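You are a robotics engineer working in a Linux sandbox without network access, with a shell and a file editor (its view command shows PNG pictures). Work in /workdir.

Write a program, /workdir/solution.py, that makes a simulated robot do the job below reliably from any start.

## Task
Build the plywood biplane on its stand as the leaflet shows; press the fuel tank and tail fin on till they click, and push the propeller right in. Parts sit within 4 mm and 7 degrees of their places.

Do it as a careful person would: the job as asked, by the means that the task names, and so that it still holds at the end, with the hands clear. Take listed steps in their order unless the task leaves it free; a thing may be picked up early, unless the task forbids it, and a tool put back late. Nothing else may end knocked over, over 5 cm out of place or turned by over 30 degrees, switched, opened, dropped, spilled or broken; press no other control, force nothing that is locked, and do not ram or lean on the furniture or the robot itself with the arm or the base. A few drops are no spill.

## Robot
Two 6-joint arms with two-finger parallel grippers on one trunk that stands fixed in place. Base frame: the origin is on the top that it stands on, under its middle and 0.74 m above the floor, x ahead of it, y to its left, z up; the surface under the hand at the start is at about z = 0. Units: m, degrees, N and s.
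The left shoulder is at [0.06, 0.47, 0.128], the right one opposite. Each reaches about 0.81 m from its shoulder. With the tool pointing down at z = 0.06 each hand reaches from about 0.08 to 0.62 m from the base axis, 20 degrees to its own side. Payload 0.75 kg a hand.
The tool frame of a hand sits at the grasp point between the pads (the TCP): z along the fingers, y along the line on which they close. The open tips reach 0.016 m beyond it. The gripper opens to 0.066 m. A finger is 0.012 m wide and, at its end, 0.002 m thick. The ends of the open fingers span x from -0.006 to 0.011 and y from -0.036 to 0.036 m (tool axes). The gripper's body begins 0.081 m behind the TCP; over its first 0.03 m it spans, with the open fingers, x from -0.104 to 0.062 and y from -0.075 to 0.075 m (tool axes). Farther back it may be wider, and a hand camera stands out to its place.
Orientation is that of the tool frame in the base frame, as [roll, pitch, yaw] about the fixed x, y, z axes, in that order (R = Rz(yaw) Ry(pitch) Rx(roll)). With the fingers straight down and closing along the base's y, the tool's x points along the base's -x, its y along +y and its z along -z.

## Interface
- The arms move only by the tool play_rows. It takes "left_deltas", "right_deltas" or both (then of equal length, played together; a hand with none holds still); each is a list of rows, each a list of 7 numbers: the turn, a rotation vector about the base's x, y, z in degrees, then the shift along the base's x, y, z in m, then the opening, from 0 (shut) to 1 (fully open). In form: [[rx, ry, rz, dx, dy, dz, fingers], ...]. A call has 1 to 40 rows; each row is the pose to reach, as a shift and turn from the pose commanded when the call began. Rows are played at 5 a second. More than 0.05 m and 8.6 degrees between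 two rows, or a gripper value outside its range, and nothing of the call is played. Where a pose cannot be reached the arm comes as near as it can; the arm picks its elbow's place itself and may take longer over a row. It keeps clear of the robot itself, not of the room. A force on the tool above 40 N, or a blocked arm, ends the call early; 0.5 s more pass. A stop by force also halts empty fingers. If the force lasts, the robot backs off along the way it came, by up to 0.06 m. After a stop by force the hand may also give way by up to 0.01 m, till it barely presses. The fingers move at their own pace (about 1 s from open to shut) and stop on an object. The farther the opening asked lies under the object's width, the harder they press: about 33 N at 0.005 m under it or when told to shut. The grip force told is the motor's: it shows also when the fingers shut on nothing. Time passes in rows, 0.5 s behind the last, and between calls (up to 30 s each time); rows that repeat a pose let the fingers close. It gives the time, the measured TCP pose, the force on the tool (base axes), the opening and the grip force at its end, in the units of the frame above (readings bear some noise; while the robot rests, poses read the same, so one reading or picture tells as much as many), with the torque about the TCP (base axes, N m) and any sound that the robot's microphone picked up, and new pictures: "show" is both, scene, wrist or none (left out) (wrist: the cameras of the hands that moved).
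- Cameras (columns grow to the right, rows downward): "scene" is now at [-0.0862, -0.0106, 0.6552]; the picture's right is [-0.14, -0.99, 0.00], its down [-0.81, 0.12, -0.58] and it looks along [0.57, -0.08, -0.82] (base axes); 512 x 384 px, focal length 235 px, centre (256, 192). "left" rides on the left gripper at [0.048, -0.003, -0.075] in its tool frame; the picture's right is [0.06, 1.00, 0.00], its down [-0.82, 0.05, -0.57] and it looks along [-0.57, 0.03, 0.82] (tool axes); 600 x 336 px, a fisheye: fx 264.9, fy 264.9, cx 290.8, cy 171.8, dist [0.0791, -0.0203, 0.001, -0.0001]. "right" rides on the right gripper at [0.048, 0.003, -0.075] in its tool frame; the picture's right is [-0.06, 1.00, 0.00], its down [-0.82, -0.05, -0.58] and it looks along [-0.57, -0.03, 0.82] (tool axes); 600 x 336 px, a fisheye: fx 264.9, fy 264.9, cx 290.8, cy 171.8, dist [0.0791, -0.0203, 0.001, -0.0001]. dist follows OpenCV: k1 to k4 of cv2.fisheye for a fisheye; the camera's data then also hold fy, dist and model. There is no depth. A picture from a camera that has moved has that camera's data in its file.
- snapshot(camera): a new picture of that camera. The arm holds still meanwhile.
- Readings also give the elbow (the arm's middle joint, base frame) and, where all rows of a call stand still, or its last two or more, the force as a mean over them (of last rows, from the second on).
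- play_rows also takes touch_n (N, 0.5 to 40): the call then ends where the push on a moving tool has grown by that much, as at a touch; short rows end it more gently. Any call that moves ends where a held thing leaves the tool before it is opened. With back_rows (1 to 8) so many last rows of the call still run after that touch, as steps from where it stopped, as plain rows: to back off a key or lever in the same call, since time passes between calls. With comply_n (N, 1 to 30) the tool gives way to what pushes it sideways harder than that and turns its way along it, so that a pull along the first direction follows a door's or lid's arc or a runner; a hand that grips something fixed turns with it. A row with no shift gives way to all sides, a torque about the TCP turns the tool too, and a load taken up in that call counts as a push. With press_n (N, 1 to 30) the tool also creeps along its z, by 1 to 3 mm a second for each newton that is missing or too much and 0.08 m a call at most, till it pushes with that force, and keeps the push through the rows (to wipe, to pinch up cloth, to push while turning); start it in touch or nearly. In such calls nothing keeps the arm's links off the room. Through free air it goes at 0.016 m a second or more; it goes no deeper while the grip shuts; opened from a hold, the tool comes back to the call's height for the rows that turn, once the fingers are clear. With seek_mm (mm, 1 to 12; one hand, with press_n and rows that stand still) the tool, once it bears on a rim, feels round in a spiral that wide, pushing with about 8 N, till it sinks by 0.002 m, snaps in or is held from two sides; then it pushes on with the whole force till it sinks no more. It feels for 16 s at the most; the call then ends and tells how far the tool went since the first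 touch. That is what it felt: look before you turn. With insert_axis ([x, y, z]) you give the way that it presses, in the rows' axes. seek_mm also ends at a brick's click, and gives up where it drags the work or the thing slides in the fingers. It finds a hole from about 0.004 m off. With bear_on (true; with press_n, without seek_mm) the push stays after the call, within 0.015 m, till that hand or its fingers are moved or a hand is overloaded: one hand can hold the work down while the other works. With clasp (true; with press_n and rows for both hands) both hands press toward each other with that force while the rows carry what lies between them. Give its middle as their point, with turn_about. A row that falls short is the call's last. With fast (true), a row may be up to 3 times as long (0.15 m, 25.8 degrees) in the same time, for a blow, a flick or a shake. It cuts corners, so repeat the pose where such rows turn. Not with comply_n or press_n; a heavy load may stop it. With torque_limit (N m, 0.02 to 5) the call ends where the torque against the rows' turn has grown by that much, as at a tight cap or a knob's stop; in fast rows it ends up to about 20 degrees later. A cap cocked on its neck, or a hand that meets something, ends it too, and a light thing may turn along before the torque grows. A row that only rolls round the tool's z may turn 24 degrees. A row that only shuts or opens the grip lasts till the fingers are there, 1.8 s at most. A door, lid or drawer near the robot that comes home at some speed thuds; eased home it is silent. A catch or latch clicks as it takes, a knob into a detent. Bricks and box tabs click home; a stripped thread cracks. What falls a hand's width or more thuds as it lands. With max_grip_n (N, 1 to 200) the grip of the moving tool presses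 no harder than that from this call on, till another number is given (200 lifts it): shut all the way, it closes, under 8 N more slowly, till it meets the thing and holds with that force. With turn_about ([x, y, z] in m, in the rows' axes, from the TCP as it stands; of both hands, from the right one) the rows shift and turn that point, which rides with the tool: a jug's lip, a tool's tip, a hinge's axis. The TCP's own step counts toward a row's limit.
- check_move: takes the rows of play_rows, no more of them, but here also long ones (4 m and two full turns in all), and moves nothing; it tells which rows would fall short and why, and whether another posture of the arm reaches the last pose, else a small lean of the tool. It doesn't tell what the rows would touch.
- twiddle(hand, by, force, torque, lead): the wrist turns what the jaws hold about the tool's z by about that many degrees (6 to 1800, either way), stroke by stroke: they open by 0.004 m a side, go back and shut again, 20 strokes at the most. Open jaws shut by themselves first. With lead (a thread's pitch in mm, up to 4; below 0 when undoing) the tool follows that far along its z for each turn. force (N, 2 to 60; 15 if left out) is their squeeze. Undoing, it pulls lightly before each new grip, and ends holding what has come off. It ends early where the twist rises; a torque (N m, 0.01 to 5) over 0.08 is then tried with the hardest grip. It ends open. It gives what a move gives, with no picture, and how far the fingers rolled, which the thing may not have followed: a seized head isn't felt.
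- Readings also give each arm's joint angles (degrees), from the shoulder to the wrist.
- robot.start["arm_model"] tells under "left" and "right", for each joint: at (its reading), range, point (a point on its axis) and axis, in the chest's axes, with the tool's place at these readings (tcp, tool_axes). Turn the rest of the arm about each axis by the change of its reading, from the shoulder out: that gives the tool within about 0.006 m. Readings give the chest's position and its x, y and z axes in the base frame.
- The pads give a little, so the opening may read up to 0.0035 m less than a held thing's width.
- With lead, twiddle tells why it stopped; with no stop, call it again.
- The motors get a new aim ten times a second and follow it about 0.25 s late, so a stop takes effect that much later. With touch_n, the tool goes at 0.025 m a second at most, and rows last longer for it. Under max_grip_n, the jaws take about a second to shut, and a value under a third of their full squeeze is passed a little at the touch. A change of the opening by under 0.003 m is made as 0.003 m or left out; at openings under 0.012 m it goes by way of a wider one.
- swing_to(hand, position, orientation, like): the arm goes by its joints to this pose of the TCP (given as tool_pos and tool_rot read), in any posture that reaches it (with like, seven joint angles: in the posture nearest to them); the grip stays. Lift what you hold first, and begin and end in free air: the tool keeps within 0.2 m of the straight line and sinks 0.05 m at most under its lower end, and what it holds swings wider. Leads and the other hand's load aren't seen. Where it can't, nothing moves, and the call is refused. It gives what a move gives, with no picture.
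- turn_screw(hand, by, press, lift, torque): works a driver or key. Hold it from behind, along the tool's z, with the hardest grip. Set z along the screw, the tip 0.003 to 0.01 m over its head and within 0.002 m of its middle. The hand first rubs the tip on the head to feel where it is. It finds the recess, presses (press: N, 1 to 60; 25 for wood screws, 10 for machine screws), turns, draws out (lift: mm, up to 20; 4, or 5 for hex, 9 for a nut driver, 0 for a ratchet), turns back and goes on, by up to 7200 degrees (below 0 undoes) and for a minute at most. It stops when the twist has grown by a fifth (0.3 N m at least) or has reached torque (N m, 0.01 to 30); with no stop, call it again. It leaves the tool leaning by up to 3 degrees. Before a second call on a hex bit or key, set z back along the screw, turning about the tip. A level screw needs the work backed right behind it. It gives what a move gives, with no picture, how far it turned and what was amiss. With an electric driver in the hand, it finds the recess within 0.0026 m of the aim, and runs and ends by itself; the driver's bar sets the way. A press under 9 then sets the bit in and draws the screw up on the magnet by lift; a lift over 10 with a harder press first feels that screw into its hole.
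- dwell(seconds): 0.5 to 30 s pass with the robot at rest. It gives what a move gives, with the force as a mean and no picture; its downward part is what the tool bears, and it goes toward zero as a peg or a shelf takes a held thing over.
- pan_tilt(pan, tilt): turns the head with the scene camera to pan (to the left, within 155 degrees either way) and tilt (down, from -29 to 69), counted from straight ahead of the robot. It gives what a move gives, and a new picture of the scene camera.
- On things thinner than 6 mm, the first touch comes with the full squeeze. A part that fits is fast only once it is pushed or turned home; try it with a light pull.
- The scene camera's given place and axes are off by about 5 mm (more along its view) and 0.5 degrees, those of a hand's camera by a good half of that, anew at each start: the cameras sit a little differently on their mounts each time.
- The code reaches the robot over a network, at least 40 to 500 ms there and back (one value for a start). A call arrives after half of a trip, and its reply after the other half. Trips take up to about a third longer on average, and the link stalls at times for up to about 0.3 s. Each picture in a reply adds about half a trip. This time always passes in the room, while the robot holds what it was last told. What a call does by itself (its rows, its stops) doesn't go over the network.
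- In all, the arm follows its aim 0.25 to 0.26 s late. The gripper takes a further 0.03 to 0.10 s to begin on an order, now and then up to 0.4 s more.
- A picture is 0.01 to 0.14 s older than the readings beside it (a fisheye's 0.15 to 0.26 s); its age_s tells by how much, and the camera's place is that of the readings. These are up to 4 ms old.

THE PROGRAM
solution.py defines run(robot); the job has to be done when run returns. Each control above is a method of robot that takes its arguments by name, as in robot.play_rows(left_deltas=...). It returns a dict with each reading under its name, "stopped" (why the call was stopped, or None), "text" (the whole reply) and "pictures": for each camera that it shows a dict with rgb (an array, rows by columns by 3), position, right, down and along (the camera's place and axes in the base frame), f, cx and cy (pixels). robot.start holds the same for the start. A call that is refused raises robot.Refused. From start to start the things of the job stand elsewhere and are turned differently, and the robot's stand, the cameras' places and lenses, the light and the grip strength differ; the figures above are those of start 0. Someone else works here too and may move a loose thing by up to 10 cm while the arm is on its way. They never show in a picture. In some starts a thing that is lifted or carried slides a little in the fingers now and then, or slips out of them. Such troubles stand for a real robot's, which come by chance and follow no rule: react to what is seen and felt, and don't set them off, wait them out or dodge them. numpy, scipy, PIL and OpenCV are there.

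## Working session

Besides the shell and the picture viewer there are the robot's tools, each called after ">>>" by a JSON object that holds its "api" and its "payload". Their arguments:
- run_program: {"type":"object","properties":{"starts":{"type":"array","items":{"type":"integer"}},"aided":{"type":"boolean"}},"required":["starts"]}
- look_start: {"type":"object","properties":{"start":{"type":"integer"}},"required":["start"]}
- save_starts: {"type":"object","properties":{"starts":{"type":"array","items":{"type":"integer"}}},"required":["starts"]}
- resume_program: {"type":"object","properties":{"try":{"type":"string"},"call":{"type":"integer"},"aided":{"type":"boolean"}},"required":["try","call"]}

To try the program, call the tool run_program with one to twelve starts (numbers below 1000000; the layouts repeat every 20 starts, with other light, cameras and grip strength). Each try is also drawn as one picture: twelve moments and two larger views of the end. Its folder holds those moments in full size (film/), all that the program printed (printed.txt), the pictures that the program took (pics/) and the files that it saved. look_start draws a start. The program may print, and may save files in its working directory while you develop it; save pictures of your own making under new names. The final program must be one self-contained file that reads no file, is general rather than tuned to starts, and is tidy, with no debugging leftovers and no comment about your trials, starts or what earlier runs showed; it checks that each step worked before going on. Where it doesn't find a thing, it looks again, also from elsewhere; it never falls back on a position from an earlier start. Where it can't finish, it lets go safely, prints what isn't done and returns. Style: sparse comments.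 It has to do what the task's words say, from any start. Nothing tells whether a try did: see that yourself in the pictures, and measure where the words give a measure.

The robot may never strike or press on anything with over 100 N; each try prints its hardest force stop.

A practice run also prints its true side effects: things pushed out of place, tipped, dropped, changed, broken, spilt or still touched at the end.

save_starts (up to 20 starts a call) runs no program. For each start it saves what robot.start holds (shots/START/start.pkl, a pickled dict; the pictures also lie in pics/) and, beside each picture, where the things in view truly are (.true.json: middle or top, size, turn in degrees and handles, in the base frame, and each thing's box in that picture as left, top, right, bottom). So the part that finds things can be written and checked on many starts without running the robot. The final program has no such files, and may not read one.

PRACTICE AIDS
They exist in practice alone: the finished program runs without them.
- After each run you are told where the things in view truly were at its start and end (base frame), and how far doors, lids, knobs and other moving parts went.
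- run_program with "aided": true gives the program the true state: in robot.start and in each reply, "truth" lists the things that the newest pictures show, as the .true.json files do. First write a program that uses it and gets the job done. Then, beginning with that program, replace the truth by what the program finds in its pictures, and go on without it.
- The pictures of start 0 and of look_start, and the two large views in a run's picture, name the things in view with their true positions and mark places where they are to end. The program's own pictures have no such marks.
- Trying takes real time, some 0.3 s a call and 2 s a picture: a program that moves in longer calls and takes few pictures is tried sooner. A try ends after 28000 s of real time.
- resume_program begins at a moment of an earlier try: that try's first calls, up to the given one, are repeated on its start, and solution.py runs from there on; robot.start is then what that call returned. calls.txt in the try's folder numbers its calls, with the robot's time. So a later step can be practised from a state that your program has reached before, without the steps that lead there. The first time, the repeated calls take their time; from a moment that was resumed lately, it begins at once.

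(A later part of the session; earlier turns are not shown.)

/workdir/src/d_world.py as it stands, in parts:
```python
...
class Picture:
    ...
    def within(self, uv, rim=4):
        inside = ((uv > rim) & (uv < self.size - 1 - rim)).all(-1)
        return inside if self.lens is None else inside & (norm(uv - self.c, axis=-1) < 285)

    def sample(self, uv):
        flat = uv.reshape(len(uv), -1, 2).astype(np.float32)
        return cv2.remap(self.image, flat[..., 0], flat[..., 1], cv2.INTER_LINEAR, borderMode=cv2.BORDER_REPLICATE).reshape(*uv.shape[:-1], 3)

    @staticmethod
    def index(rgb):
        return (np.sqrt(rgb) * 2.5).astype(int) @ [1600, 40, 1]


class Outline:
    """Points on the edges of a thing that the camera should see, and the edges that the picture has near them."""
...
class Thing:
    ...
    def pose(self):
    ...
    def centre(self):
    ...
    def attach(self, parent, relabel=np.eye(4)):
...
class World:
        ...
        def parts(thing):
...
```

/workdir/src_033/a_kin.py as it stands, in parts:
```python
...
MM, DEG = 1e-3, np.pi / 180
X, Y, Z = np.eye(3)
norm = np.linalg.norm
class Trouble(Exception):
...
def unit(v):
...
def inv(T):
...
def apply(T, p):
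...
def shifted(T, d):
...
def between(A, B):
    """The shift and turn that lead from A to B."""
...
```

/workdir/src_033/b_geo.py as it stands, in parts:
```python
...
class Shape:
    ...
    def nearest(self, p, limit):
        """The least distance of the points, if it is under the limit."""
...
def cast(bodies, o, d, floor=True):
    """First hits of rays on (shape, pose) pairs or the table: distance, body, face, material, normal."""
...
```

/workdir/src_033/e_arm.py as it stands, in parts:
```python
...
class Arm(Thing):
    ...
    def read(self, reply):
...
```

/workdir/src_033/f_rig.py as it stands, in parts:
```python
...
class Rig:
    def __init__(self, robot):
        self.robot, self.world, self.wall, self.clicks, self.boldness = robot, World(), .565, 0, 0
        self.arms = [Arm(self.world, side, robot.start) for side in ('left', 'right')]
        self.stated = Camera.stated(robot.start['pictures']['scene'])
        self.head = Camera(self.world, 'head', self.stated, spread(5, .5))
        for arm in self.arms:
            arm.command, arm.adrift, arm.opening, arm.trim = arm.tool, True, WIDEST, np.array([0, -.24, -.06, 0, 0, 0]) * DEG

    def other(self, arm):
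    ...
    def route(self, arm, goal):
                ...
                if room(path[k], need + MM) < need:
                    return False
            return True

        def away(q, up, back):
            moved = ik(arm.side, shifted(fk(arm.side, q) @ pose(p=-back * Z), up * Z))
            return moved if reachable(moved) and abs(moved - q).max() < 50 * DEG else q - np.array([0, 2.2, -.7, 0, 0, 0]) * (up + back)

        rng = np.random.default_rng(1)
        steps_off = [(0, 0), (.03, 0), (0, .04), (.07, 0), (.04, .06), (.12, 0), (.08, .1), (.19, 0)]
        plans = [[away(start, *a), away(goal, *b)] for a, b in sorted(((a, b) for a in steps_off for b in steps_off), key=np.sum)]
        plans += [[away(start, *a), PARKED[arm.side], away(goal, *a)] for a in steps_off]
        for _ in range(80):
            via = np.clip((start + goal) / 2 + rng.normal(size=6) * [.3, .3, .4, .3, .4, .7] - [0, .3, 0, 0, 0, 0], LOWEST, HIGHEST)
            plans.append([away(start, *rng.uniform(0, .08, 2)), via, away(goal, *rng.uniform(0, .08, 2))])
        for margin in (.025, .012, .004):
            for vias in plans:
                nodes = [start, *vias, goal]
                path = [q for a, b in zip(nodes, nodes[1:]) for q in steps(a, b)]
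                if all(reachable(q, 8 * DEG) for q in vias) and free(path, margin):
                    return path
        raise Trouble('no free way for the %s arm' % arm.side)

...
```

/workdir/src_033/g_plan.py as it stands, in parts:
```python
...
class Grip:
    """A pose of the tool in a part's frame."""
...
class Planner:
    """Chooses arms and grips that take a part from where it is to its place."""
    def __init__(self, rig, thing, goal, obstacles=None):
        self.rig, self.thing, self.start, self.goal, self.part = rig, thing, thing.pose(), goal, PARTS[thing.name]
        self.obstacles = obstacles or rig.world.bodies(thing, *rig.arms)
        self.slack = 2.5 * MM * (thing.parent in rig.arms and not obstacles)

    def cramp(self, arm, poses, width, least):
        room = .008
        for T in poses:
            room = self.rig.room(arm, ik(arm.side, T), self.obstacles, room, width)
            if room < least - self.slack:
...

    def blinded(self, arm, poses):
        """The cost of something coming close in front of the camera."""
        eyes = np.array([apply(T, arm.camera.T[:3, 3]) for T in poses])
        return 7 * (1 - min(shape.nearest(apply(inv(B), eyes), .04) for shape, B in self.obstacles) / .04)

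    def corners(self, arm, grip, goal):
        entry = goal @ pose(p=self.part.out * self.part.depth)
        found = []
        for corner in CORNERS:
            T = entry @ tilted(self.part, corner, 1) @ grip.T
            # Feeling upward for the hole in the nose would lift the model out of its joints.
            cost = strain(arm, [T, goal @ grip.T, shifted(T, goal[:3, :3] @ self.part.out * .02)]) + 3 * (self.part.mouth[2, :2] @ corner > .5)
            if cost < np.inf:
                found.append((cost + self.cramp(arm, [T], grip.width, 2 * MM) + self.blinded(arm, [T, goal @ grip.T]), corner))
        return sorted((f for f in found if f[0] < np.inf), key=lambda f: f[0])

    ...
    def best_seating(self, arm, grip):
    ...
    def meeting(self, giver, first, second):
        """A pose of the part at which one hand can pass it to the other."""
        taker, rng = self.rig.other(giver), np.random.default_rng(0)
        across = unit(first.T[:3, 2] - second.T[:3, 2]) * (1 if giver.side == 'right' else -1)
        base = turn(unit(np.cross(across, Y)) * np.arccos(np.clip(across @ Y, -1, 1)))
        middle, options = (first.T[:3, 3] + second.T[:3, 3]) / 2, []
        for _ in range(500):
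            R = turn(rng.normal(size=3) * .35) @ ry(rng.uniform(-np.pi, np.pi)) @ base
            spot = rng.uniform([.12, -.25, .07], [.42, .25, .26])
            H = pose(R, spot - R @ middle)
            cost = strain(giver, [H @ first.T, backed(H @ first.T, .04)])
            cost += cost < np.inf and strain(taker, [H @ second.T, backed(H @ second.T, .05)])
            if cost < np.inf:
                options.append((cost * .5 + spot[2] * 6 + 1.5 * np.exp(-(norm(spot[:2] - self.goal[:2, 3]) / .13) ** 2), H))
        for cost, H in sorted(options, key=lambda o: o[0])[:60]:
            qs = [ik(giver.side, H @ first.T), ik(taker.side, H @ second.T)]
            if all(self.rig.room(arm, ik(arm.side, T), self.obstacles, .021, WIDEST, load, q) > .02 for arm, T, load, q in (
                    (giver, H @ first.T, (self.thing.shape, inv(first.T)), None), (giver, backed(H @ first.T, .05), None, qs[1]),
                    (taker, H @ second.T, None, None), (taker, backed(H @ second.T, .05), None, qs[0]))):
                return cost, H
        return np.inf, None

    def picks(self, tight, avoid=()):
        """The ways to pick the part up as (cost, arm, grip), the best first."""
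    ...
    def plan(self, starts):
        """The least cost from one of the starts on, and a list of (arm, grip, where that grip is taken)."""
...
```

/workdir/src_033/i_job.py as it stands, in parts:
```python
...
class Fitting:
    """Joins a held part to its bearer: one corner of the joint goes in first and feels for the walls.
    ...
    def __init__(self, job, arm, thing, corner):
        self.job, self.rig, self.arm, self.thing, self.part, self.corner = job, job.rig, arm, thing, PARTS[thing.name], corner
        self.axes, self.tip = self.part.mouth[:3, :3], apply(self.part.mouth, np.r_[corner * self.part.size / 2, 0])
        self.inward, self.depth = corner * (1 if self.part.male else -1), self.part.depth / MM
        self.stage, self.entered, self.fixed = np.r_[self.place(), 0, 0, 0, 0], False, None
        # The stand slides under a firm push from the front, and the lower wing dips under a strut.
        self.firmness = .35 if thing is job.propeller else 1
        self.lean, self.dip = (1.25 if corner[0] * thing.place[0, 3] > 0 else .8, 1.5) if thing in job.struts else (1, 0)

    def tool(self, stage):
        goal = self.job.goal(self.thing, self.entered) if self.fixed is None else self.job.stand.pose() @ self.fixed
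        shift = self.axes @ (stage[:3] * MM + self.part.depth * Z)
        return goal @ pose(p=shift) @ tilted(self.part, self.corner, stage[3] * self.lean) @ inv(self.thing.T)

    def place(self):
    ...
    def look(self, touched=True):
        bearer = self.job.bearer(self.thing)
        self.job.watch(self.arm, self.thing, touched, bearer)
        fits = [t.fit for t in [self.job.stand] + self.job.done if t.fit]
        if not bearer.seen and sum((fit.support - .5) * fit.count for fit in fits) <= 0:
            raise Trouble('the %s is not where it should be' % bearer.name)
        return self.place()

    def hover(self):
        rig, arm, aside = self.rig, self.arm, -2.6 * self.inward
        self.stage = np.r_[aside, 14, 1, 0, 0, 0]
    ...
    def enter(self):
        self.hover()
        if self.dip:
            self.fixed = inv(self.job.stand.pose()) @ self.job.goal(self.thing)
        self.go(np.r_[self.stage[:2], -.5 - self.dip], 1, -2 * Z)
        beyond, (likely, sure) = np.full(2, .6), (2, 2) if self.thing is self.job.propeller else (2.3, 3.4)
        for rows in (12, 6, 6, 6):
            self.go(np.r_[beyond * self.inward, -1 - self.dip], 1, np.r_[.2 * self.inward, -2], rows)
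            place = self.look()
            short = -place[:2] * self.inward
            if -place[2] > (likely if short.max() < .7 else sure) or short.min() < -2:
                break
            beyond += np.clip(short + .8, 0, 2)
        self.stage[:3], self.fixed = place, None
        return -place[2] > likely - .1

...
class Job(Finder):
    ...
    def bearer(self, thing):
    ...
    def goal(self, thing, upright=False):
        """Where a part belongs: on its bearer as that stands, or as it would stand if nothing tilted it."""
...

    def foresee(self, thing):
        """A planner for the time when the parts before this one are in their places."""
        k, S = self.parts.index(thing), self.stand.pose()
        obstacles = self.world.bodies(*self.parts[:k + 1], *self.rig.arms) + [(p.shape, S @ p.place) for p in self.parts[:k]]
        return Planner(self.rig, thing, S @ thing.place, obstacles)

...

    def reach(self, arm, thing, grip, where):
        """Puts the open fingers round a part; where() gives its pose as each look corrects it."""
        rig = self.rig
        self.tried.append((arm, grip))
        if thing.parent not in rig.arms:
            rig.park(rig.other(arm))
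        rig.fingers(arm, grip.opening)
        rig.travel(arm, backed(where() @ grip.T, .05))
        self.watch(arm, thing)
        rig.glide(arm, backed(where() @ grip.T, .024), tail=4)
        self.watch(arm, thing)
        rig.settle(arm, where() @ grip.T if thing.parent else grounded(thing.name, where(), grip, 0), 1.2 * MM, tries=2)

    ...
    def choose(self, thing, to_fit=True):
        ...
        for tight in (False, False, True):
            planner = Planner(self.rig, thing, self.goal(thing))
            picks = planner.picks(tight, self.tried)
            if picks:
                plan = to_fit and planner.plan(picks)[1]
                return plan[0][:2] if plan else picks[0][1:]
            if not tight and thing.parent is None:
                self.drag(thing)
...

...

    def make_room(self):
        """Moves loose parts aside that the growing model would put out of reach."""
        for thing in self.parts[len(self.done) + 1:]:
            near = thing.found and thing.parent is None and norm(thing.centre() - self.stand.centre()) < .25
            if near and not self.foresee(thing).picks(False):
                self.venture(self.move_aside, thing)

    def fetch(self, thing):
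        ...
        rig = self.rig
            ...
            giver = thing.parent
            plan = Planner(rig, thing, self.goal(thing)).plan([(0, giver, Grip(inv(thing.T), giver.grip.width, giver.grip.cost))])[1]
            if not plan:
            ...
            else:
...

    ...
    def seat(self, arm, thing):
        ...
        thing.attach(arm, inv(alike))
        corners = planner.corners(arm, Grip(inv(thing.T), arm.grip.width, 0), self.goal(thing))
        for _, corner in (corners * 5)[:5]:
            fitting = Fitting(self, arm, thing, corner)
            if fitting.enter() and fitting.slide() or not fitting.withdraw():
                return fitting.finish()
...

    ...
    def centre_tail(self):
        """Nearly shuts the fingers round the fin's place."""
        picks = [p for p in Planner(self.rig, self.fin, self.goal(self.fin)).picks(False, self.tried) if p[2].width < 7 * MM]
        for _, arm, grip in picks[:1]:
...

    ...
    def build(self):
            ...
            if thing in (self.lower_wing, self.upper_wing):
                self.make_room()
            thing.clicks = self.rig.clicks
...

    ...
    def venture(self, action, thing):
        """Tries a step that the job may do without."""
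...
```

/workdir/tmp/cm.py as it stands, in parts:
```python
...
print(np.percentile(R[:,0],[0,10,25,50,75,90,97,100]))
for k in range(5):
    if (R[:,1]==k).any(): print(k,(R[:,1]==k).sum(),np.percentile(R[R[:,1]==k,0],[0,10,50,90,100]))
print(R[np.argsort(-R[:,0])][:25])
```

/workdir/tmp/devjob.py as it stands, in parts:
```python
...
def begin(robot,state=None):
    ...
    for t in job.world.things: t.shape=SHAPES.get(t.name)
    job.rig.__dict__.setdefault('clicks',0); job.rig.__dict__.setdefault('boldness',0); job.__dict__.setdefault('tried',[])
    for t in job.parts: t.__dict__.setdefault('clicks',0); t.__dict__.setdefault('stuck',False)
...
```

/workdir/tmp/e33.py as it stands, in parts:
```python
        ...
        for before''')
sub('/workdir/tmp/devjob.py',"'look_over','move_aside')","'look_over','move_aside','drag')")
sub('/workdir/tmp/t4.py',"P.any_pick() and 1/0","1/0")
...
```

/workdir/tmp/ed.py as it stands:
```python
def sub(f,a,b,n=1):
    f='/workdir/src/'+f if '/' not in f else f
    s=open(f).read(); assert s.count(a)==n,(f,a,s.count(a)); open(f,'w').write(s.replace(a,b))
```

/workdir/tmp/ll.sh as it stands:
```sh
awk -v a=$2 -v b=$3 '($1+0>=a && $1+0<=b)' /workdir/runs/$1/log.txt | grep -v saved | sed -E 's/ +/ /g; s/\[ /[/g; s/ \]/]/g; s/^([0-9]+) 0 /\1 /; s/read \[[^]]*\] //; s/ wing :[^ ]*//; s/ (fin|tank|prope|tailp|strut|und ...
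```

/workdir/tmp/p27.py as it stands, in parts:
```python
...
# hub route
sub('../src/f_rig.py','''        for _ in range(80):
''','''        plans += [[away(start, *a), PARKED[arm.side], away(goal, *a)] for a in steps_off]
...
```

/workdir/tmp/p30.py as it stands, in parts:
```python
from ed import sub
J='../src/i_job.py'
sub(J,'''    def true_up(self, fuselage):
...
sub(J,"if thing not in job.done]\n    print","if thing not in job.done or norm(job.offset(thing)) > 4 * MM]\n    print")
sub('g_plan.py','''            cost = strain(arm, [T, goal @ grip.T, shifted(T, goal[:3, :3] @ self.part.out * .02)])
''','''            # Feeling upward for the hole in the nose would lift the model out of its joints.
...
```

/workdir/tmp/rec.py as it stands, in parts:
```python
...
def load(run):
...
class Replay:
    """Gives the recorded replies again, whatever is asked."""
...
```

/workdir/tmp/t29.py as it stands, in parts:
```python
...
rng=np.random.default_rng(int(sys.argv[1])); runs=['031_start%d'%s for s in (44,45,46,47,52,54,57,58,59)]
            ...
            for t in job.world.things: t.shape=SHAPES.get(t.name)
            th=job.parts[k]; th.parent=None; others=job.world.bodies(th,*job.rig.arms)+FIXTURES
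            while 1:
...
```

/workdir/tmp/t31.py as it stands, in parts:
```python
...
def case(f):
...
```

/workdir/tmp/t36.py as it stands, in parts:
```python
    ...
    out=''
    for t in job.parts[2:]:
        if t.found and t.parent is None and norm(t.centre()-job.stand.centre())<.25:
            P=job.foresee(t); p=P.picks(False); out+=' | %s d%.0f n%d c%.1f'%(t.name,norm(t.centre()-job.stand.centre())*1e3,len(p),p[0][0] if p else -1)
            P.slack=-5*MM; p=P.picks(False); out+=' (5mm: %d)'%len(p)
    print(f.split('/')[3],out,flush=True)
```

```bash
cd /workdir/tmp; export OMP_NUM_THREADS=1; python3 - <<'E'
from ed import sub
sub('i_job.py','''    def foresee(self, thing):
        """A planner for the time when the parts before this one are in their places."""
        k, S = self.parts.index(thing), self.stand.pose()
''','''    def foresee(self, thing, shift=0 * Z):
        """A planner for the time when the parts before this one are in their places."""
        k, S = self.parts.index(thing), shifted(self.stand.pose(), shift)
''',1)
sub('i_job.py','''        """Moves loose parts aside that the growing model would put out of reach."""
        for thing in self.parts[len(self.done) + 1:]:
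            near = thing.found and thing.parent is None and norm(thing.centre() - self.stand.centre()) < .25
            if near and not self.foresee(thing).picks(False):
                self.venture(self.move_aside, thing)
''','''        """Moves loose parts aside that the growing model would put out of reach if it came nearer by the margin."""
        for thing in self.parts[len(self.done) + 1:]:
            way = (thing.centre() - self.stand.centre()) * [1, 1, 0]
            if thing.found and thing.parent is None and norm(way) < .25 and not self.foresee(thing, margin * unit(way)).picks(False):
                self.venture(self.move_aside, thing)
''',1)
sub('i_job.py','def make_room(self):','def make_room(self, margin):',1)
sub('i_job.py','self.make_room()','self.make_room(.015 * (thing is self.lower_wing))',1)
sub('/workdir/tmp/t36.py',"P.slack=-5*MM; p=P.picks(False); out+=' (5mm: %d)'%len(p)","out+=' (%s)'%[len(job.foresee(t,m*unit((t.centre()-job.stand.centre())*[1,1,0])).picks(False)) for m in (.008,.015)]",1)
sub('/workdir/tmp/t36.py',"job.parts[2:]","job.parts[3:]",1)
E
cd ..; python3 tmp/t36.py
```

```text
031_start41  | fin d222 n16 c0.5 ([16, 16])
031_start43  | fin d185 n3 c1.2 ([3, 3])
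031_start44  | tank d203 n72 c0.4 ([66, 66]) | fin d186 n5 c1.1 ([5, 5])
031_start45  | tank d242 n98 c0.4 ([98, 98]) | fin d170 n4 c0.7 ([4, 3])
031_start46  | fin d198 n0 c-1.0 ([0, 0])
031_start47  | fin d220 n12 c0.5 ([12, 12])
031_start52  | fin d180 n12 c0.7 ([8, 3])
031_start54  | fin d217 n8 c0.7 ([8, 7])
031_start57  | fin d236 n4 c0.7 ([4, 3])
031_start58  | tank d192 n4 c1.2 ([4, 4]) | fin d130 n1 c1.7 ([0, 0])
031_start59  | tank d213 n11 c1.4 ([9, 9]) | fin d185 n4 c1.2 ([3, 3])
034_start102  | fin d173 n7 c1.5 ([6, 2])
034_start104  | tank d211 n64 c0.4 ([64, 48]) | fin d221 n7 c0.5 ([7, 6])
034_start105  | tank d240 n104 c0.4 ([104, 104]) | fin d167 n4 c0.7 ([4, 3])
034_start107  | fin d219 n12 c0.4 ([12, 12])
034_start109  | tank d176 n60 c0.3 ([56, 46]) | fin d159 n8 c0.6 ([5, 5])
034_start112  | fin d179 n12 c0.6 ([12, 7])
034_start80  | tank d249 n76 c0.4 ([72, 72]) | fin d199 n17 c0.0 ([15, 12])
034_start81  | fin d223 n16 c0.7 ([16, 16])
034_start83  | fin d185 n2 c1.1 ([2, 2])
034_start86  | fin d197 n0 c-1.0 ([0, 0])
034_start94  | fin d218 n8 c0.5 ([8, 7])
034_start99  | tank d213 n19 c1.5 ([19, 19]) | fin d185 n4 c1.2 ([3, 3])
```

```bash
cd /workdir; export OMP_NUM_THREADS=1; python3 - <<'E'
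import sys,pickle; sys.path[:0]=['/workdir/src','/workdir/tmp']
from i_job import *
np.set_printoptions(suppress=True,linewidth=200)
for k in (0,1,2,3,4,5):
    job=pickle.load(open('runs/034_start102/state_%d.pkl'%k,'rb'))[1]
    for t in job.world.things: t.shape=SHAPES.get(t.name)
    t=job.fin; p=job.foresee(t).picks(False)
    print(k,(t.centre()*1e3).round(1),t.pose()[2,:3].round(2),'low %.1f'%(apply(t.pose(),t.shape.corners)[:,2].min()*1e3),(job.stand.centre()*1e3).round(1),len(p),len(Planner(job.rig,t,job.goal(t)).picks(False)))
E
W=200 bash tmp/ll.sh 034_start102 243 264 | grep look; python3 tmp/v.py 034_start102 247 250 253 258
```

```text
0 [169.1 154.6   7.2] [ 0.99 -0.03 -0.15] low 0.3 [300.6  48.3  42. ] 7 15
1 [169.4 155.    6.6] [ 0.99 -0.06 -0.14] low -0.7 [300.4  48.2  42.1] 7 15
2 [169.4 155.    6.4] [ 0.99 -0.05 -0.15] low -0.8 [300.2  48.3  42.1] 7 15
3 [169.4 154.9   6.4] [ 0.99 -0.06 -0.14] low -0.8 [300.6  48.2  42.1] 0 0
4 [169.5 155.    6.4] [ 0.99 -0.06 -0.14] low -0.9 [300.2  47.9  42.1] 0 0
5 [169.5 154.8   6.4] [ 0.99 -0.06 -0.14] low -0.8 [300.5  48.2  42.1] 0 0
244 look *stand:0.88/20 fusel:1.00/73 *lower:0.88/120 fusel:0.90/156 *strut:0.66/72
247 look stand:0.98/51 lower:0.75/108 fusel:0.37/19 upper:0.61/55 *fin:0.89/89
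250 look stand:0.98/58 lower:0.73/92 fusel:0.43/15 upper:0.62/55 *fin:0.90/87
253 look stand:0.99/61 lower:0.75/90 fusel:0.39/14 upper:0.62/56 *fin:0.91/87
257 look *stand:0.94/42 lower:0.77/64 *fin:0.99/73
259 look *stand:0.96/48 lower:0.46/26 *fin:0.96/93
264 look *stand:0.93/39 lower:0.64/56 *fin:0.87/106
```

View /workdir/tmp/o.png

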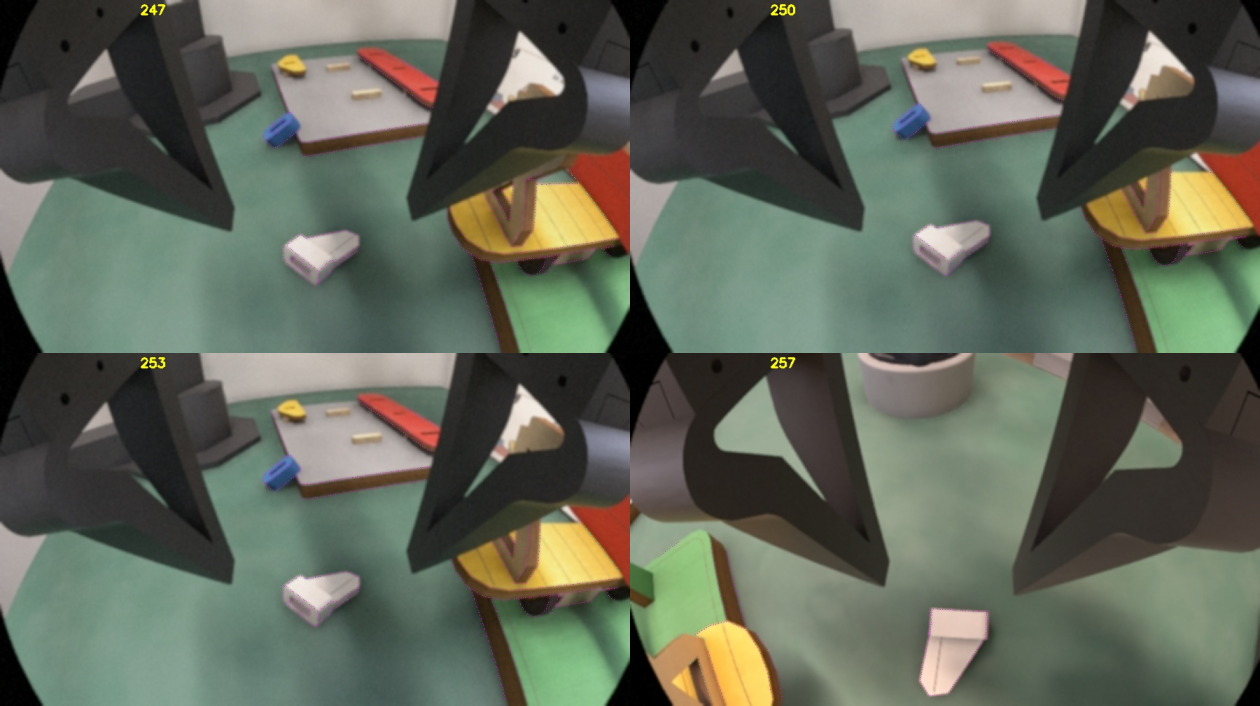

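```bash
cd /workdir; export OMP_NUM_THREADS=1; cat > tmp/t37.py <<'E'
import sys,os; sys.path[:0]=[sys.argv[1],'/workdir/tmp']
from i_job import *
from rec import *
import pickle,i_job
i_job.print=lambda *a:0
look=Fitting.look; F=[]
def f(s,*a):
    if not hasattr(s,'T0'): s.T0=s.thing.T.copy(); s.m=0; s.d=0; F.append(s)
    r=look(s,*a); s.m=max(s.m,norm(between(s.T0,s.thing.T)[3:])/DEG); s.n=R.n; return r
Fitting.look=f
for run in sys.argv[2:]:
    R=Replay(run); R.n,job=pickle.load(open('/workdir/runs/%s/state_0.pkl'%run,'rb')); job.rig.robot=R; F.clear()
    for t in job.world.things: t.shape=SHAPES.get(t.name)
    try: job.build()
    except End as e: print(e)
    print(run,' '.join('%s:%.0f'%(s.thing.name[:3],s.m)+('@%d'%s.n)*int(s.m>7) for s in F),flush=True)
E
(timeout 570 python3 tmp/t37.py /workdir/src_033 034_start105 034_start94 034_start86 034_start107 034_start104 034_start109 > /tmp/a.txt 2>&1 &) ; timeout 570 python3 tmp/t37.py /workdir/src_033 034_start102 034_start81 034_start83 034_start99 034_start80 034_start112; sleep 20; cat /tmp/a.txt
```

```text
034_start102 und:0 low:1 fus:4 str:1 str:5 str:1 str:0 upp:1 tan:3 tai:1 fin:1 pro:1 pro:3
034_start81 und:0 low:0 fus:1 str:0 str:0 str:0 str:1 upp:1 tan:1 tai:1 fin:1 pro:2 pro:1
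034_start83 und:1 low:0 fus:0 str:3 str:0 upp:0 upp:0 tan:1 tai:0 fin:1 pro:1 pro:1 pro:0
034_start99 und:1 low:0 fus:0 str:1 str:1 str:0 upp:1 tan:1 tai:1 fin:3 pro:9@477 pro:0 pro:0
034_start80 und:1 low:0 fus:0 str:1 str:0 upp:0 tan:0 tai:0 fin:1 pro:0
034_start112 und:1 low:0 fus:0 str:1 str:0 upp:1 tan:1 tai:0 fin:1 fin:0 pro:2 pro:1
034_start105 und:4 low:1 low:1 fus:0 str:1 str:3 upp:0 upp:0 upp:0 upp:0 tan:0 tai:2 fin:0 pro:12@513
034_start94 und:1 low:1 fus:1 str:3 str:3 upp:0 tan:1 tai:2 fin:1 fin:3 fin:1 fin:0 fin:4 fin:3 pro:4
034_start86 und:0 low:0 fus:1 str:0 str:1 upp:0 tan:0 tai:1 fin:1 pro:3
034_start107 und:1 low:1 fus:1 str:2 str:2 upp:1 tan:1 tai:0 fin:1 pro:3
034_start104 und:1 low:0 fus:3 str:1 str:1 upp:1 tan:0 tai:1 fin:1 pro:5 pro:0
```

```bash
cd /workdir/tmp; export OMP_NUM_THREADS=1; python3 - <<'E'
from ed import sub
# pivot guard, no chasing
sub('i_job.py','''        self.stage, self.entered, self.fixed = np.r_[self.place(), 0, 0, 0, 0], False, None
        # The stand slides under a firm push from the front, and the lower wing dips under a strut.
        self.firmness = .35 if thing is job.propeller else 1
''','''        self.stage, self.entered, self.fixed, self.grasp = np.r_[self.place(), 0, 0, 0, 0], False, None, thing.T
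        # The stand slides under a firm push from the front, and the lower wing dips under a strut.
        self.firmness, self.give = (.35, 20 * DEG) if thing is job.propeller else (1, 10 * DEG)
''',1)
sub('i_job.py','''self.entered) if self.fixed is None else self.job.stand.pose() @ self.fixed''','''self.entered) if self.fixed is None else self.fixed''',1)
sub('i_job.py','''            self.fixed = inv(self.job.stand.pose()) @ self.job.goal(self.thing)
''','''            self.fixed = self.job.goal(self.thing)
''',1)
sub('i_job.py','''            raise Trouble('the %s is not where it should be' % bearer.name)
        return self.place()
''','''            raise Trouble('the %s is not where it should be' % bearer.name)
        if norm(between(self.grasp, self.thing.T)[3:]) > self.give:
            raise Trouble('the %s has turned in the fingers' % self.thing.name)
        return self.place()
''',1)
sub('i_job.py','''        corners = planner.corners(arm, Grip(inv(thing.T), arm.grip.width, 0), self.goal(thing))
        for _, corner in (corners * 5)[:5]:
            fitting = Fitting(self, arm, thing, corner)
''','''        for k in range(5):
            corners = planner.corners(arm, Grip(inv(thing.T), arm.grip.width, 0), self.goal(thing))
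            if not corners:
                break
            fitting = Fitting(self, arm, thing, corners[k % len(corners)][1])
''',1)
# blinded
sub('g_plan.py','''        return 7 * (1 - min(shape.nearest(apply(inv(B), eyes), .04) for shape, B in self.obstacles) / .04)
''','''        return np.interp(min(shape.nearest(apply(inv(B), eyes), .04) for shape, B in self.obstacles), (.005, .02, .04), (16, 3.5, 0))
''',1)
# sunk parts
sub('g_plan.py','''        self.slack = 2.5 * MM * (thing.parent in rig.arms and not obstacles)
''','''        self.slack = 2.5 * MM * (thing.parent in rig.arms and not obstacles)
        if thing.parent is None:
            # A loose part that seems sunk into what it lies on is taken to lie on top.
            above = min(apply(self.start, thing.shape.corners), key=lambda corner: corner[2]) + 4 * MM * Z
            self.start = shifted(self.start, max(4 * MM - cast(self.obstacles, above, -Z[None])[0][0], 0) * Z)
''',1)
# fresh random choices at each try
sub('g_plan.py',"self.rig.other(giver), np.random.default_rng(0)","self.rig.other(giver), self.rig.rng",1)
sub('f_rig.py',"self.clicks, self.boldness = robot, World(), .565, 0, 0\n","self.clicks, self.boldness = robot, World(), .565, 0, 0\n        self.rng = np.random.default_rng(0)\n",1)
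sub('f_rig.py',"        rng = np.random.default_rng(1)\n","",1)
sub('f_rig.py',"/ 2 + rng.normal(","/ 2 + self.rng.normal(",1)
sub('f_rig.py',"[away(start, *rng.uniform(0, .08, 2)), via, away(goal, *rng.uniform(0, .08, 2))]","[away(start, *self.rng.uniform(0, .08, 2)), via, away(goal, *self.rng.uniform(0, .08, 2))]",1)
sub('/workdir/tmp/devjob.py',"job.rig.__dict__.setdefault('clicks',0);","job.rig.__dict__.setdefault('rng',np.random.default_rng(0)); job.rig.__dict__.setdefault('clicks',0);",1)
sub('/workdir/tmp/t29.py',"            th=job.parts[k];","            job.rig.rng=np.random.default_rng(0); th=job.parts[k];",1)
E
grep -n -A32 "^def cast" ../src/b_geo.py | head -50; grep -n -A8 "def nearest" ../src/b_geo.py
```

```text
140:def cast(bodies, o, d, floor=True):
141-    """First hits of rays on (shape, pose) pairs or the table: distance, body, face, material, normal."""
142-    t = np.where((d[:, 2] < -1e-3) & floor, -o[2] / np.minimum(d[:, 2], -1e-3), 9.)
143-    body, face, material = np.full(len(d), -1), np.zeros(len(d), int), np.full(len(d), MAT)
144-    normal = np.tile(Z, (len(d), 1))
145-    for i, (shape, T) in enumerate(bodies):
146-        c = apply(T, shape.mid) - o
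147-        some = np.flatnonzero(c @ c - np.maximum(d @ c, 0) ** 2 < shape.radius ** 2)
148-        if not len(some):
149-            continue
150-        start, way = (o - T[:3, 3]) @ T[:3, :3], d[some] @ T[:3, :3]
151-        over = np.ascontiguousarray(1 / (way.T + 1e-12))
152-        for j, piece in enumerate(shape.pieces):
153-            t0, t1 = (piece.box - start)[..., None] * over
154-            k = np.flatnonzero(np.maximum(np.minimum(t0, t1).max(0), 0) < np.minimum(np.maximum(t0, t1).min(0), t[some]) + 1e-9)
155-            if len(k):
156-                far, f = piece.hit(start, way[k])
157-                first = far < t[some[k]]
158-                k, f = some[k[first]], f[first]
159-                t[k], body[k], face[k] = far[first], i, (i + 1) * 10000 + j * 100 + f
160-                material[k], normal[k] = piece.materials[f], piece.normals[f] @ T[:3, :3].T
161-    return t, body, face, material, normal
118:    def nearest(self, p, limit):
119-        """The least distance of the points, if it is under the limit."""
120-        p = p[((p > self.lo - limit) & (p < self.hi + limit)).all(1)]
121-        for piece in self.pieces if len(p) else ():
122-            near = p[((p > piece.box[0] - max(limit, 0)) & (p < piece.box[1] + max(limit, 0))).all(1)]
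123-            if len(near):
124-                limit = min(limit, piece.distance(near).min())
125-        return limit
126-
```

```bash
cd /workdir/tmp; export OMP_NUM_THREADS=1; python3 - <<'E'
from ed import sub
sub('i_job.py','''        planner = Planner(self.rig, thing, self.goal(thing))
        alike = planner.best_seating(arm, Grip(inv(thing.T), arm.grip.width, 0))[1]
        thing.attach(arm, inv(alike))
        for k in range(5):
            corners = planner.corners(arm, Grip(inv(thing.T), arm.grip.width, 0), self.goal(thing))
''','''        thing.attach(arm, inv(self.planner(thing).best_seating(arm, self.hold(arm))[1]))
        for k in range(5):
            corners = self.planner(thing).corners(arm, self.hold(arm), self.goal(thing))
''',1)
s=open('../src/i_job.py').read()
s=s.replace('Planner(self.rig, thing, self.goal(thing))','self.planner(thing)').replace('Planner(rig, thing, self.goal(thing))','self.planner(thing)').replace('Planner(self.rig, self.fin, self.goal(self.fin))','self.planner(self.fin)')
s=s.replace('Grip(inv(thing.T), giver.grip.width, giver.grip.cost)','self.hold(giver)')
s=s.replace('''    def foresee(self, thing, shift''','''    def planner(self, thing):
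        return Planner(self.rig, thing, self.goal(thing))

    def foresee(self, thing, shift''')
s=s.replace('''    def reach(self, arm, thing, grip, where):''','''    @staticmethod
    def hold(arm):
        """The grip that a hand truly has."""
        return Grip(inv(arm.held.T), arm.grip.width, arm.grip.cost)

    def reach(self, arm, thing, grip, where):''')
open('../src/i_job.py','w').write(s)
E
cd ..; grep -n "planner(\|self.hold" src/i_job.py; (timeout 560 python3 tmp/fake.py 1 > /tmp/f1.out 2>&1 &); timeout 560 python3 tmp/fake.py 2 > /tmp/f2.out 2>&1; sleep 15; for k in 1 2; do tail -2 /tmp/f$k.out; grep -E 'TROUBLE|plan' /tmp/f$k/log.txt | cut -c1-140 | awk '{k=$0; sub(/^[0-9]+ [0-9]* ?/,"",k); if(c[k]++<1) print}' | grep -E 'TROUBLE|strut'; done
```

```text
147:    def planner(self, thing):
225:            planner = self.planner(thing)
236:        rig, T, centre, planner = self.rig, thing.pose(), thing.centre(), self.planner(thing)
344:            plan = self.planner(thing).plan([(0, giver, self.hold(giver))])[1]
363:        thing.attach(arm, inv(self.planner(thing).best_seating(arm, self.hold(arm))[1]))
365:            corners = self.planner(thing).corners(arm, self.hold(arm), self.goal(thing))
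473:        picks = [p for p in self.planner(self.fin).picks(False, self.tried) if p[2].width < 7 * MM]
done 10
135 0  plan strut 0.0  [('right', 6, [0.0, 0.0, 32.0], [0.0, 0.0, -1.0])]
145 0  plan strut 0.0  [('right', 6, [-0.0, -0.0, 32.0], [0.0, 0.0, -1.0])]
163 0  plan strut 4.7  [('right', 36, [0.0, 0.0, 52.0], [-0.5, 0.0, -0.9])]
173 0  plan strut 4.3  [('right', 36, [0.0, -0.0, 52.0], [-0.5, 0.0, -0.9])]
192 0  TROUBLE the strut is not home
195 0  plan strut 0.0  [('left', 6, [0.0, 0.0, 32.0], [0.0, 0.0, -1.0])]
205 0  plan strut 0.0  [('left', 6, [-0.0, 0.0, 32.0], [0.0, -0.0, -1.0])]
done 10
134 0  plan strut 0.7  [('right', 6, [0.0, 0.0, 32.0], [0.0, 0.3, -1.0])]
144 0  plan strut 0.6  [('right', 6, [-0.0, -0.0, 32.0], [0.0, 0.3, -1.0])]
162 0  plan strut 1.4  [('right', 6, [0.0, 0.0, 54.0], [0.0, 0.5, -0.9])]
172 0  plan strut 0.9  [('right', 6, [-0.0, -0.0, 54.0], [0.0, 0.5, -0.9])]
190 0  TROUBLE the strut is not home
193 0  plan strut 0.2  [('left', 6, [0.0, 0.0, 32.0], [0.0, 0.3, -1.0])]
204 0  plan strut 0.1  [('left', 6, [-0.0, 0.0, 32.0], [0.0, 0.3, -1.0])]
322 576  TROUBLE the fingers did not close on the tailplane
```

```bash
cd /workdir; export OMP_NUM_THREADS=1; awk '$1>=173 && $1<=193' /tmp/f1/log.txt | cut -c1-170 | sed -E 's/ +/ /g' | grep -v ' look '; awk '$1>=312 && $1<=324' /tmp/f2/log.txt | cut -c1-170 | sed -E 's/ +/ /g'; python3 - <<'E'
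import sys; sys.path[:0]=['/workdir/tmp']
from t31 import *
w,pic,focus,low=case('/workdir/tmp/cases/034_start81_210.pkl')
f=[t for t in w.things if t.name=='fuselage'][0]; a=pic.camera.parent
print('eye in fuselage',(apply(inv(f.pose()),pic.camera.pose()[:3,3])*1e3).round(1), 'eye in tool',(pic.camera.T[:3,3]*1e3).round(1),'dist',f.shape.nearest(apply(inv(f.pose()),pic.camera.pose()[:3,3])[None],.05))
print((inv(f.pose())@a.pose()).round(3))
E
```

```text
173 0 plan strut 4.3 [('right', 36, [0.0, -0.0, 52.0], [-0.5, 0.0, -0.9])]
175 0 stage [-2.6 -2.6 14. 1. 0. 0. 0. ] read [-2.6 -2.6 34.1] seen [-2.7 -2.7 34.2] rot [ 1.1 -2. -0. ] S [327.9 70.1]
177 0 stage [-2.6 -2.6 14. 1. 0. 0. 0. ] read [-2.5 -2.6 14. ] seen [-2.6 -2.5 14. ] rot [ 1.2 -2. 0. ] S [327.9 70.1]
179 0 stage [-2.6 -2.6 4. 1. 0. 0. 0. ] read [-2.6 -2.6 4. ] seen [-2.6 -2.6 4. ] rot [ 1.2 -2. -0.1] S [327.9 70.1]
182 0 stage [ 0.6 0.6 -2.5 1. 0.2 0.2 -2. ] read [ 4.9 2.3 -11.1] seen [ 5. 2.3 -11.1] rot [ 1. -3.2 -0.2] S [328.1 70.2]
184 0 stage [ 2.5 1.1 -11.6 0. 0.1 0.1 -2. ] read [ 6.2 1.7 -19.5] seen [ 6.2 1.8 -19.4] rot [-0.2 -1.1 -0.1] S [328.1 70.2]
192 0 misfit strut [ 6.3 -13.3 1.1 0.2]
192 0 TROUBLE the strut is not home
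192 0 > recover strut
312 0 look stand:0.97/68 wing :1.00/33 fusel:0.99/99 *fusel:0.98/159 strut:0.97/18 upper:1.00/111 *tank:1.00/80
312 0 misfit tank [ 0.1 -0.3 0.4 0. ]
312 0 DONE tank [-0.1 0. -0.1 0.1 -0.1 0.1] clicks 0
312 0 saved 7 call 312
314 0 look wing :1.00/106 *tailp:0.99/134
314 0 plan tailplane 2.6 bold [('left', 34, [0.0, 0.0, 5.0], [0.0, -0.1, -1.0])]
317 0 look wing :1.00/76 *tailp:1.00/122
319 0 look wing :0.98/74 *tailp:1.00/144
322 576 TROUBLE the fingers did not close on the tailplane
322 576 > recover tailplane
eye in fuselage [ 16.7 -37.9  79.3] eye in tool [ 50.3   2.4 -71.4] dist 0.016610770301963545
[[ 0.79  0.03 -0.61 -0.07]
 [ 0.05 -1.    0.02 -0.04]
 [-0.61 -0.04 -0.79  0.05]
 [ 0.    0.    0.    1.  ]]
```

```bash
cd /workdir; export OMP_NUM_THREADS=1; sed -i 's/(.005, .02, .04), (16, 3.5, 0))/(.008, .025, .04), (16, 3.5, 0))/' src/g_plan.py; cat > tmp/t38.py <<'E'
# plans of all steps from the saved states of runs
import sys,pickle,glob; sys.path[:0]=[sys.argv[1],'/workdir/tmp']
from i_job import *
for r in sorted(glob.glob('/workdir/runs/'+sys.argv[2])):
    out=''
    for k in map(int,sys.argv[3].split(',')):
        try: job=pickle.load(open(r+'/state_%d.pkl'%k,'rb'))[1]
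        except OSError: continue
        for t in job.world.things: t.shape=SHAPES.get(t.name)
        job.rig.rng=np.random.default_rng(0); t=job.parts[k]; P=Planner(job.rig,t,job.goal(t)); c,p=P.plan(P.picks(False))
        out+=' %s %.1f%s'%(t.name[:3],c,'/'.join('%s%d'%(a.side[0],round(g.width*1e3)) for a,g,_ in p or []))
    print(r.split('_start')[1],out,flush=True)
E
(timeout 570 python3 tmp/t38.py /workdir/src_033 '034_*' 3,4,6,7,8,9 > /tmp/a.txt 2>&1 &) ; timeout 570 python3 tmp/t38.py /workdir/src '034_*' 3,4,6,7,8,9 > /tmp/b.txt; sleep 10; diff /tmp/a.txt /tmp/b.txt | grep '^[<>]' | sort -k2,2 -s
```

```text
< 102  str 0.4r6 str 1.5r6 tan 1.7l20 tai inf fin 5.4l28 pro 5.6r6/l6
> 102  str 0.4r6 str 1.5r6 tan 1.7l20 tai inf fin 5.2l28 pro 5.6r6/l6
< 104  str 0.0r6 str 0.5r36 tan 2.4l36 tai 11.3l34/r6 fin 5.0l28/r6 pro 4.0r6
> 104  str 0.0r6 str 0.5r36 tan 2.4l36 tai 11.3l34/r6 fin 4.9l28/r6 pro 4.0r6
< 105  str 0.0r6 str 0.7r6 tan 1.6l20 tai 11.0l34/r6 fin 5.0l28/r6 pro 8.2r6/l6
> 105  str 0.0r6 str 0.7r6 tan 1.6l20 tai 11.0l34/r6 fin 4.9l28/r6 pro 8.0r6/l6
< 112  str 0.4r6 str 0.3r36 tan 2.3l36 tai 1.8l34 fin 5.7l28 pro 1.2r6
> 112  str 0.4r6 str 0.3r36 tan 2.3l36 tai 1.8l34 fin 5.4l28 pro 1.2r6
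< 81  str 0.0r6 str 4.9r36 tan 1.0l20 tai 2.0l34 fin 5.5r28 pro 1.9r6
> 81  str 0.0r6 str 6.3r36 tan 1.0l20 tai 2.0l34 fin 5.4r28 pro 1.9r6
< 83  str 2.2r36 str 0.5r36 tan inf tai 1.9l34 fin 6.3l28/r6 pro 3.6r6
> 83  str 2.2r36 str 0.5r36 tan inf tai 1.9l34 fin 6.3l28/r6 pro 3.7r6
< 86  str 0.0r6 str 2.1r6 tan 2.6l36 tai 1.7l34 fin 6.3r16/l6 pro 1.8r6
> 86  str 0.0r6 str 2.1r6 tan 2.6l36 tai 1.7l34 fin 6.5r16/l6 pro 1.8r6
< 94  str 2.5r36 str 0.5r36 tan 1.0l20 tai 1.9l34 fin 6.5l28 pro 1.2r6
> 94  str 2.5r36 str 0.5r36 tan 1.0l20 tai 1.9l34 fin 6.6l28 pro 1.2r6
< 99  str 0.4r6 str 0.3r36 tan 2.5r36 tai 11.2l34/r6 fin 6.3r28/l6 pro 1.2r6
> 99  str 0.4r6 str 0.3r36 tan 2.3r36 tai 11.2l34/r6 fin 6.2r28/l6 pro 1.2r6
```

```bash
cd /workdir/tmp; export OMP_NUM_THREADS=1; python3 - <<'E'
from ed import sub
sub('g_plan.py','''    def blinded(self, arm, poses):
        """The cost of something coming close in front of the camera."""
        eyes = np.array([apply(T, arm.camera.T[:3, 3]) for T in poses])
        return np.interp(min(shape.nearest(apply(inv(B), eyes), .04) for shape, B in self.obstacles), (.008, .025, .04), (16, 3.5, 0))
''','''    def blinded(self, arm, grip, poses):
        """The cost of something coming close to the camera, or between it and the part."""
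        eyes = np.array([apply(T, arm.camera.T[:3, 3]) for T in poses])
        cost = 7 * (1 - min(shape.nearest(apply(inv(B), eyes), .04) for shape, B in self.obstacles) / .04)
        for eye, T in zip(eyes, poses) if cost else ():
            rays = apply(T @ inv(grip.T), self.thing.shape.skin[::7]) - eye
            cost += 8 * (cast(self.obstacles, eye - 4 * MM * Z, rays / norm(rays, axis=1)[:, None])[0] < .05).mean()
        return cost
''',1)
sub('g_plan.py','self.blinded(arm, [T, goal @ grip.T])','self.blinded(arm, grip, [T, goal @ grip.T])',1)
E
cd ..; (timeout 570 python3 tmp/t38.py /workdir/src '034_start1*' 3,4,6,7,8,9 > /tmp/b1.txt 2>&1 &) ; timeout 570 python3 tmp/t38.py /workdir/src '034_start[89]*' 3,4,6,7,8,9 > /tmp/b2.txt; sleep 15; cat /tmp/b1.txt /tmp/b2.txt
```

```text
102  str 0.4r6 str 1.5r6 tan 1.7l20 tai inf fin 5.2l28 pro 5.6r6/l6
104  str 0.0r6 str 0.5r36 tan 2.4l36 tai 11.3l34/r6 fin 4.9l28/r6 pro 4.0r6
105  str 0.0r6 str 0.7r6 tan 1.6l20 tai 11.0l34/r6 fin 4.9l28/r6 pro 8.0r6/l6
107  str 0.0r6 str 0.4r36 tan 1.2l20 tai 1.8l34 fin 6.4l28/r6 pro 1.2r6
109  str 0.0r6 str 0.5r36 tan 2.3r36 tai 12.4l34/r6 fin 4.9l28/r6 pro 1.6r6
112  str 0.4r6 str 0.3r36 tan 2.3l36 tai 1.8l34 fin 5.4l28 pro 1.2r6
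80  str 0.6r6 str 0.4r36 tan 1.3l20 tai 11.9l34/r6 fin 1.2l6 pro 3.3r6
81  str 0.0r6 str 6.4r6/l6 tan 1.0l20 tai 2.0l34 fin 5.4r28 pro 1.9r6
83  str 2.2r36 str 0.5r36 tan inf tai 1.9l34 fin 6.3l28/r6 pro 3.6r6
86  str 0.0r6 str 2.1r6 tan 2.6l36 tai 1.7l34 fin 6.5r16/l6 pro 1.8r6
94  str 2.5r36 str 0.5r36 tan 1.0l20 tai 1.9l34 fin 6.6l28 pro 1.2r6
99  str 0.4r6 str 0.3r36 tan 2.3r36 tai 11.2l34/r6 fin 6.2r28/l6 pro 1.2r6
```

```bash
cd /workdir; ls; ls tmp | head -100; cat solution.py; wc -l src/*.py; ls runs | tail -30
```

```text
lib
pics
runs
shots
solution.py
src
src_023
src_026
src_033
start0
tmp
P.json
P1.json
__pycache__
a.png
a.txt
b.png
b.txt
b1.png
b2.png
ba.py
ba1.pkl
base.pkl
boot.py
bundle.py
bundle_033.py
cams.pkl
case_019_start0_35.pkl
case_019_start0_37.pkl
case_019_start0_54.pkl
case_019_start7_28.pkl
cases
cl.py
cm.py
cm2.py
cm3.py
cm4.py
cm_s.pkl
col.py
dev.py
dev_solution.py
devjob.py
e30.py
e31.py
e32.py
e33.py
ed.py
ev.sh
ex2.py
f2.py
f3.py
fake.py
ft.py
fv.py
h1.py
i_job_old.py
j1.py
j2.py
k.py
lg.sh
ll.sh
lv.py
m0.png
m1.png
m2.png
m3.png
mm.py
models.py
mont.py
new.pkl
o.png
o1.png
o2.png
oor.py
ov.py
p1.py
p27.py
p28.py
p29.py
p30.py
pm.py
q.py
r1.py
reach.py
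rec.py
rectify.py
route.pkl
s1.py
s2.py
s3.py
sag.pkl
sag.py
sag2.py
smoke.py
snd.py
t1.py
t10.py
t11.py
t2.py
t20.py
t21.py
t22.py
t23.py
t24.py
t25.py
t26.py
t27.py
t28.py
t29.py
t3.py
t30.py
import sys; sys.path[:0]=['/workdir/tmp']
from devjob import *
def run(robot):
    main(begin(robot))
   136 src/a_kin.py
   161 src/b_geo.py
    78 src/c_parts.py
   353 src/d_world.py
    52 src/e_arm.py
   221 src/f_rig.py
   246 src/g_plan.py
   358 src/h_find.py
   612 src/i_job.py
  2217 total
032_start66
032_start67
032_start70
032_start71
032_start74
032_start77
033_start80
033_start81
033_start83
033_start86
033_start88
033_start90
033_start91
033_start93
033_start94
033_start96
033_start97
033_start99
034_start102
034_start104
034_start105
034_start107
034_start109
034_start112
034_start80
034_start81
034_start83
034_start86
034_start94
034_start99
```

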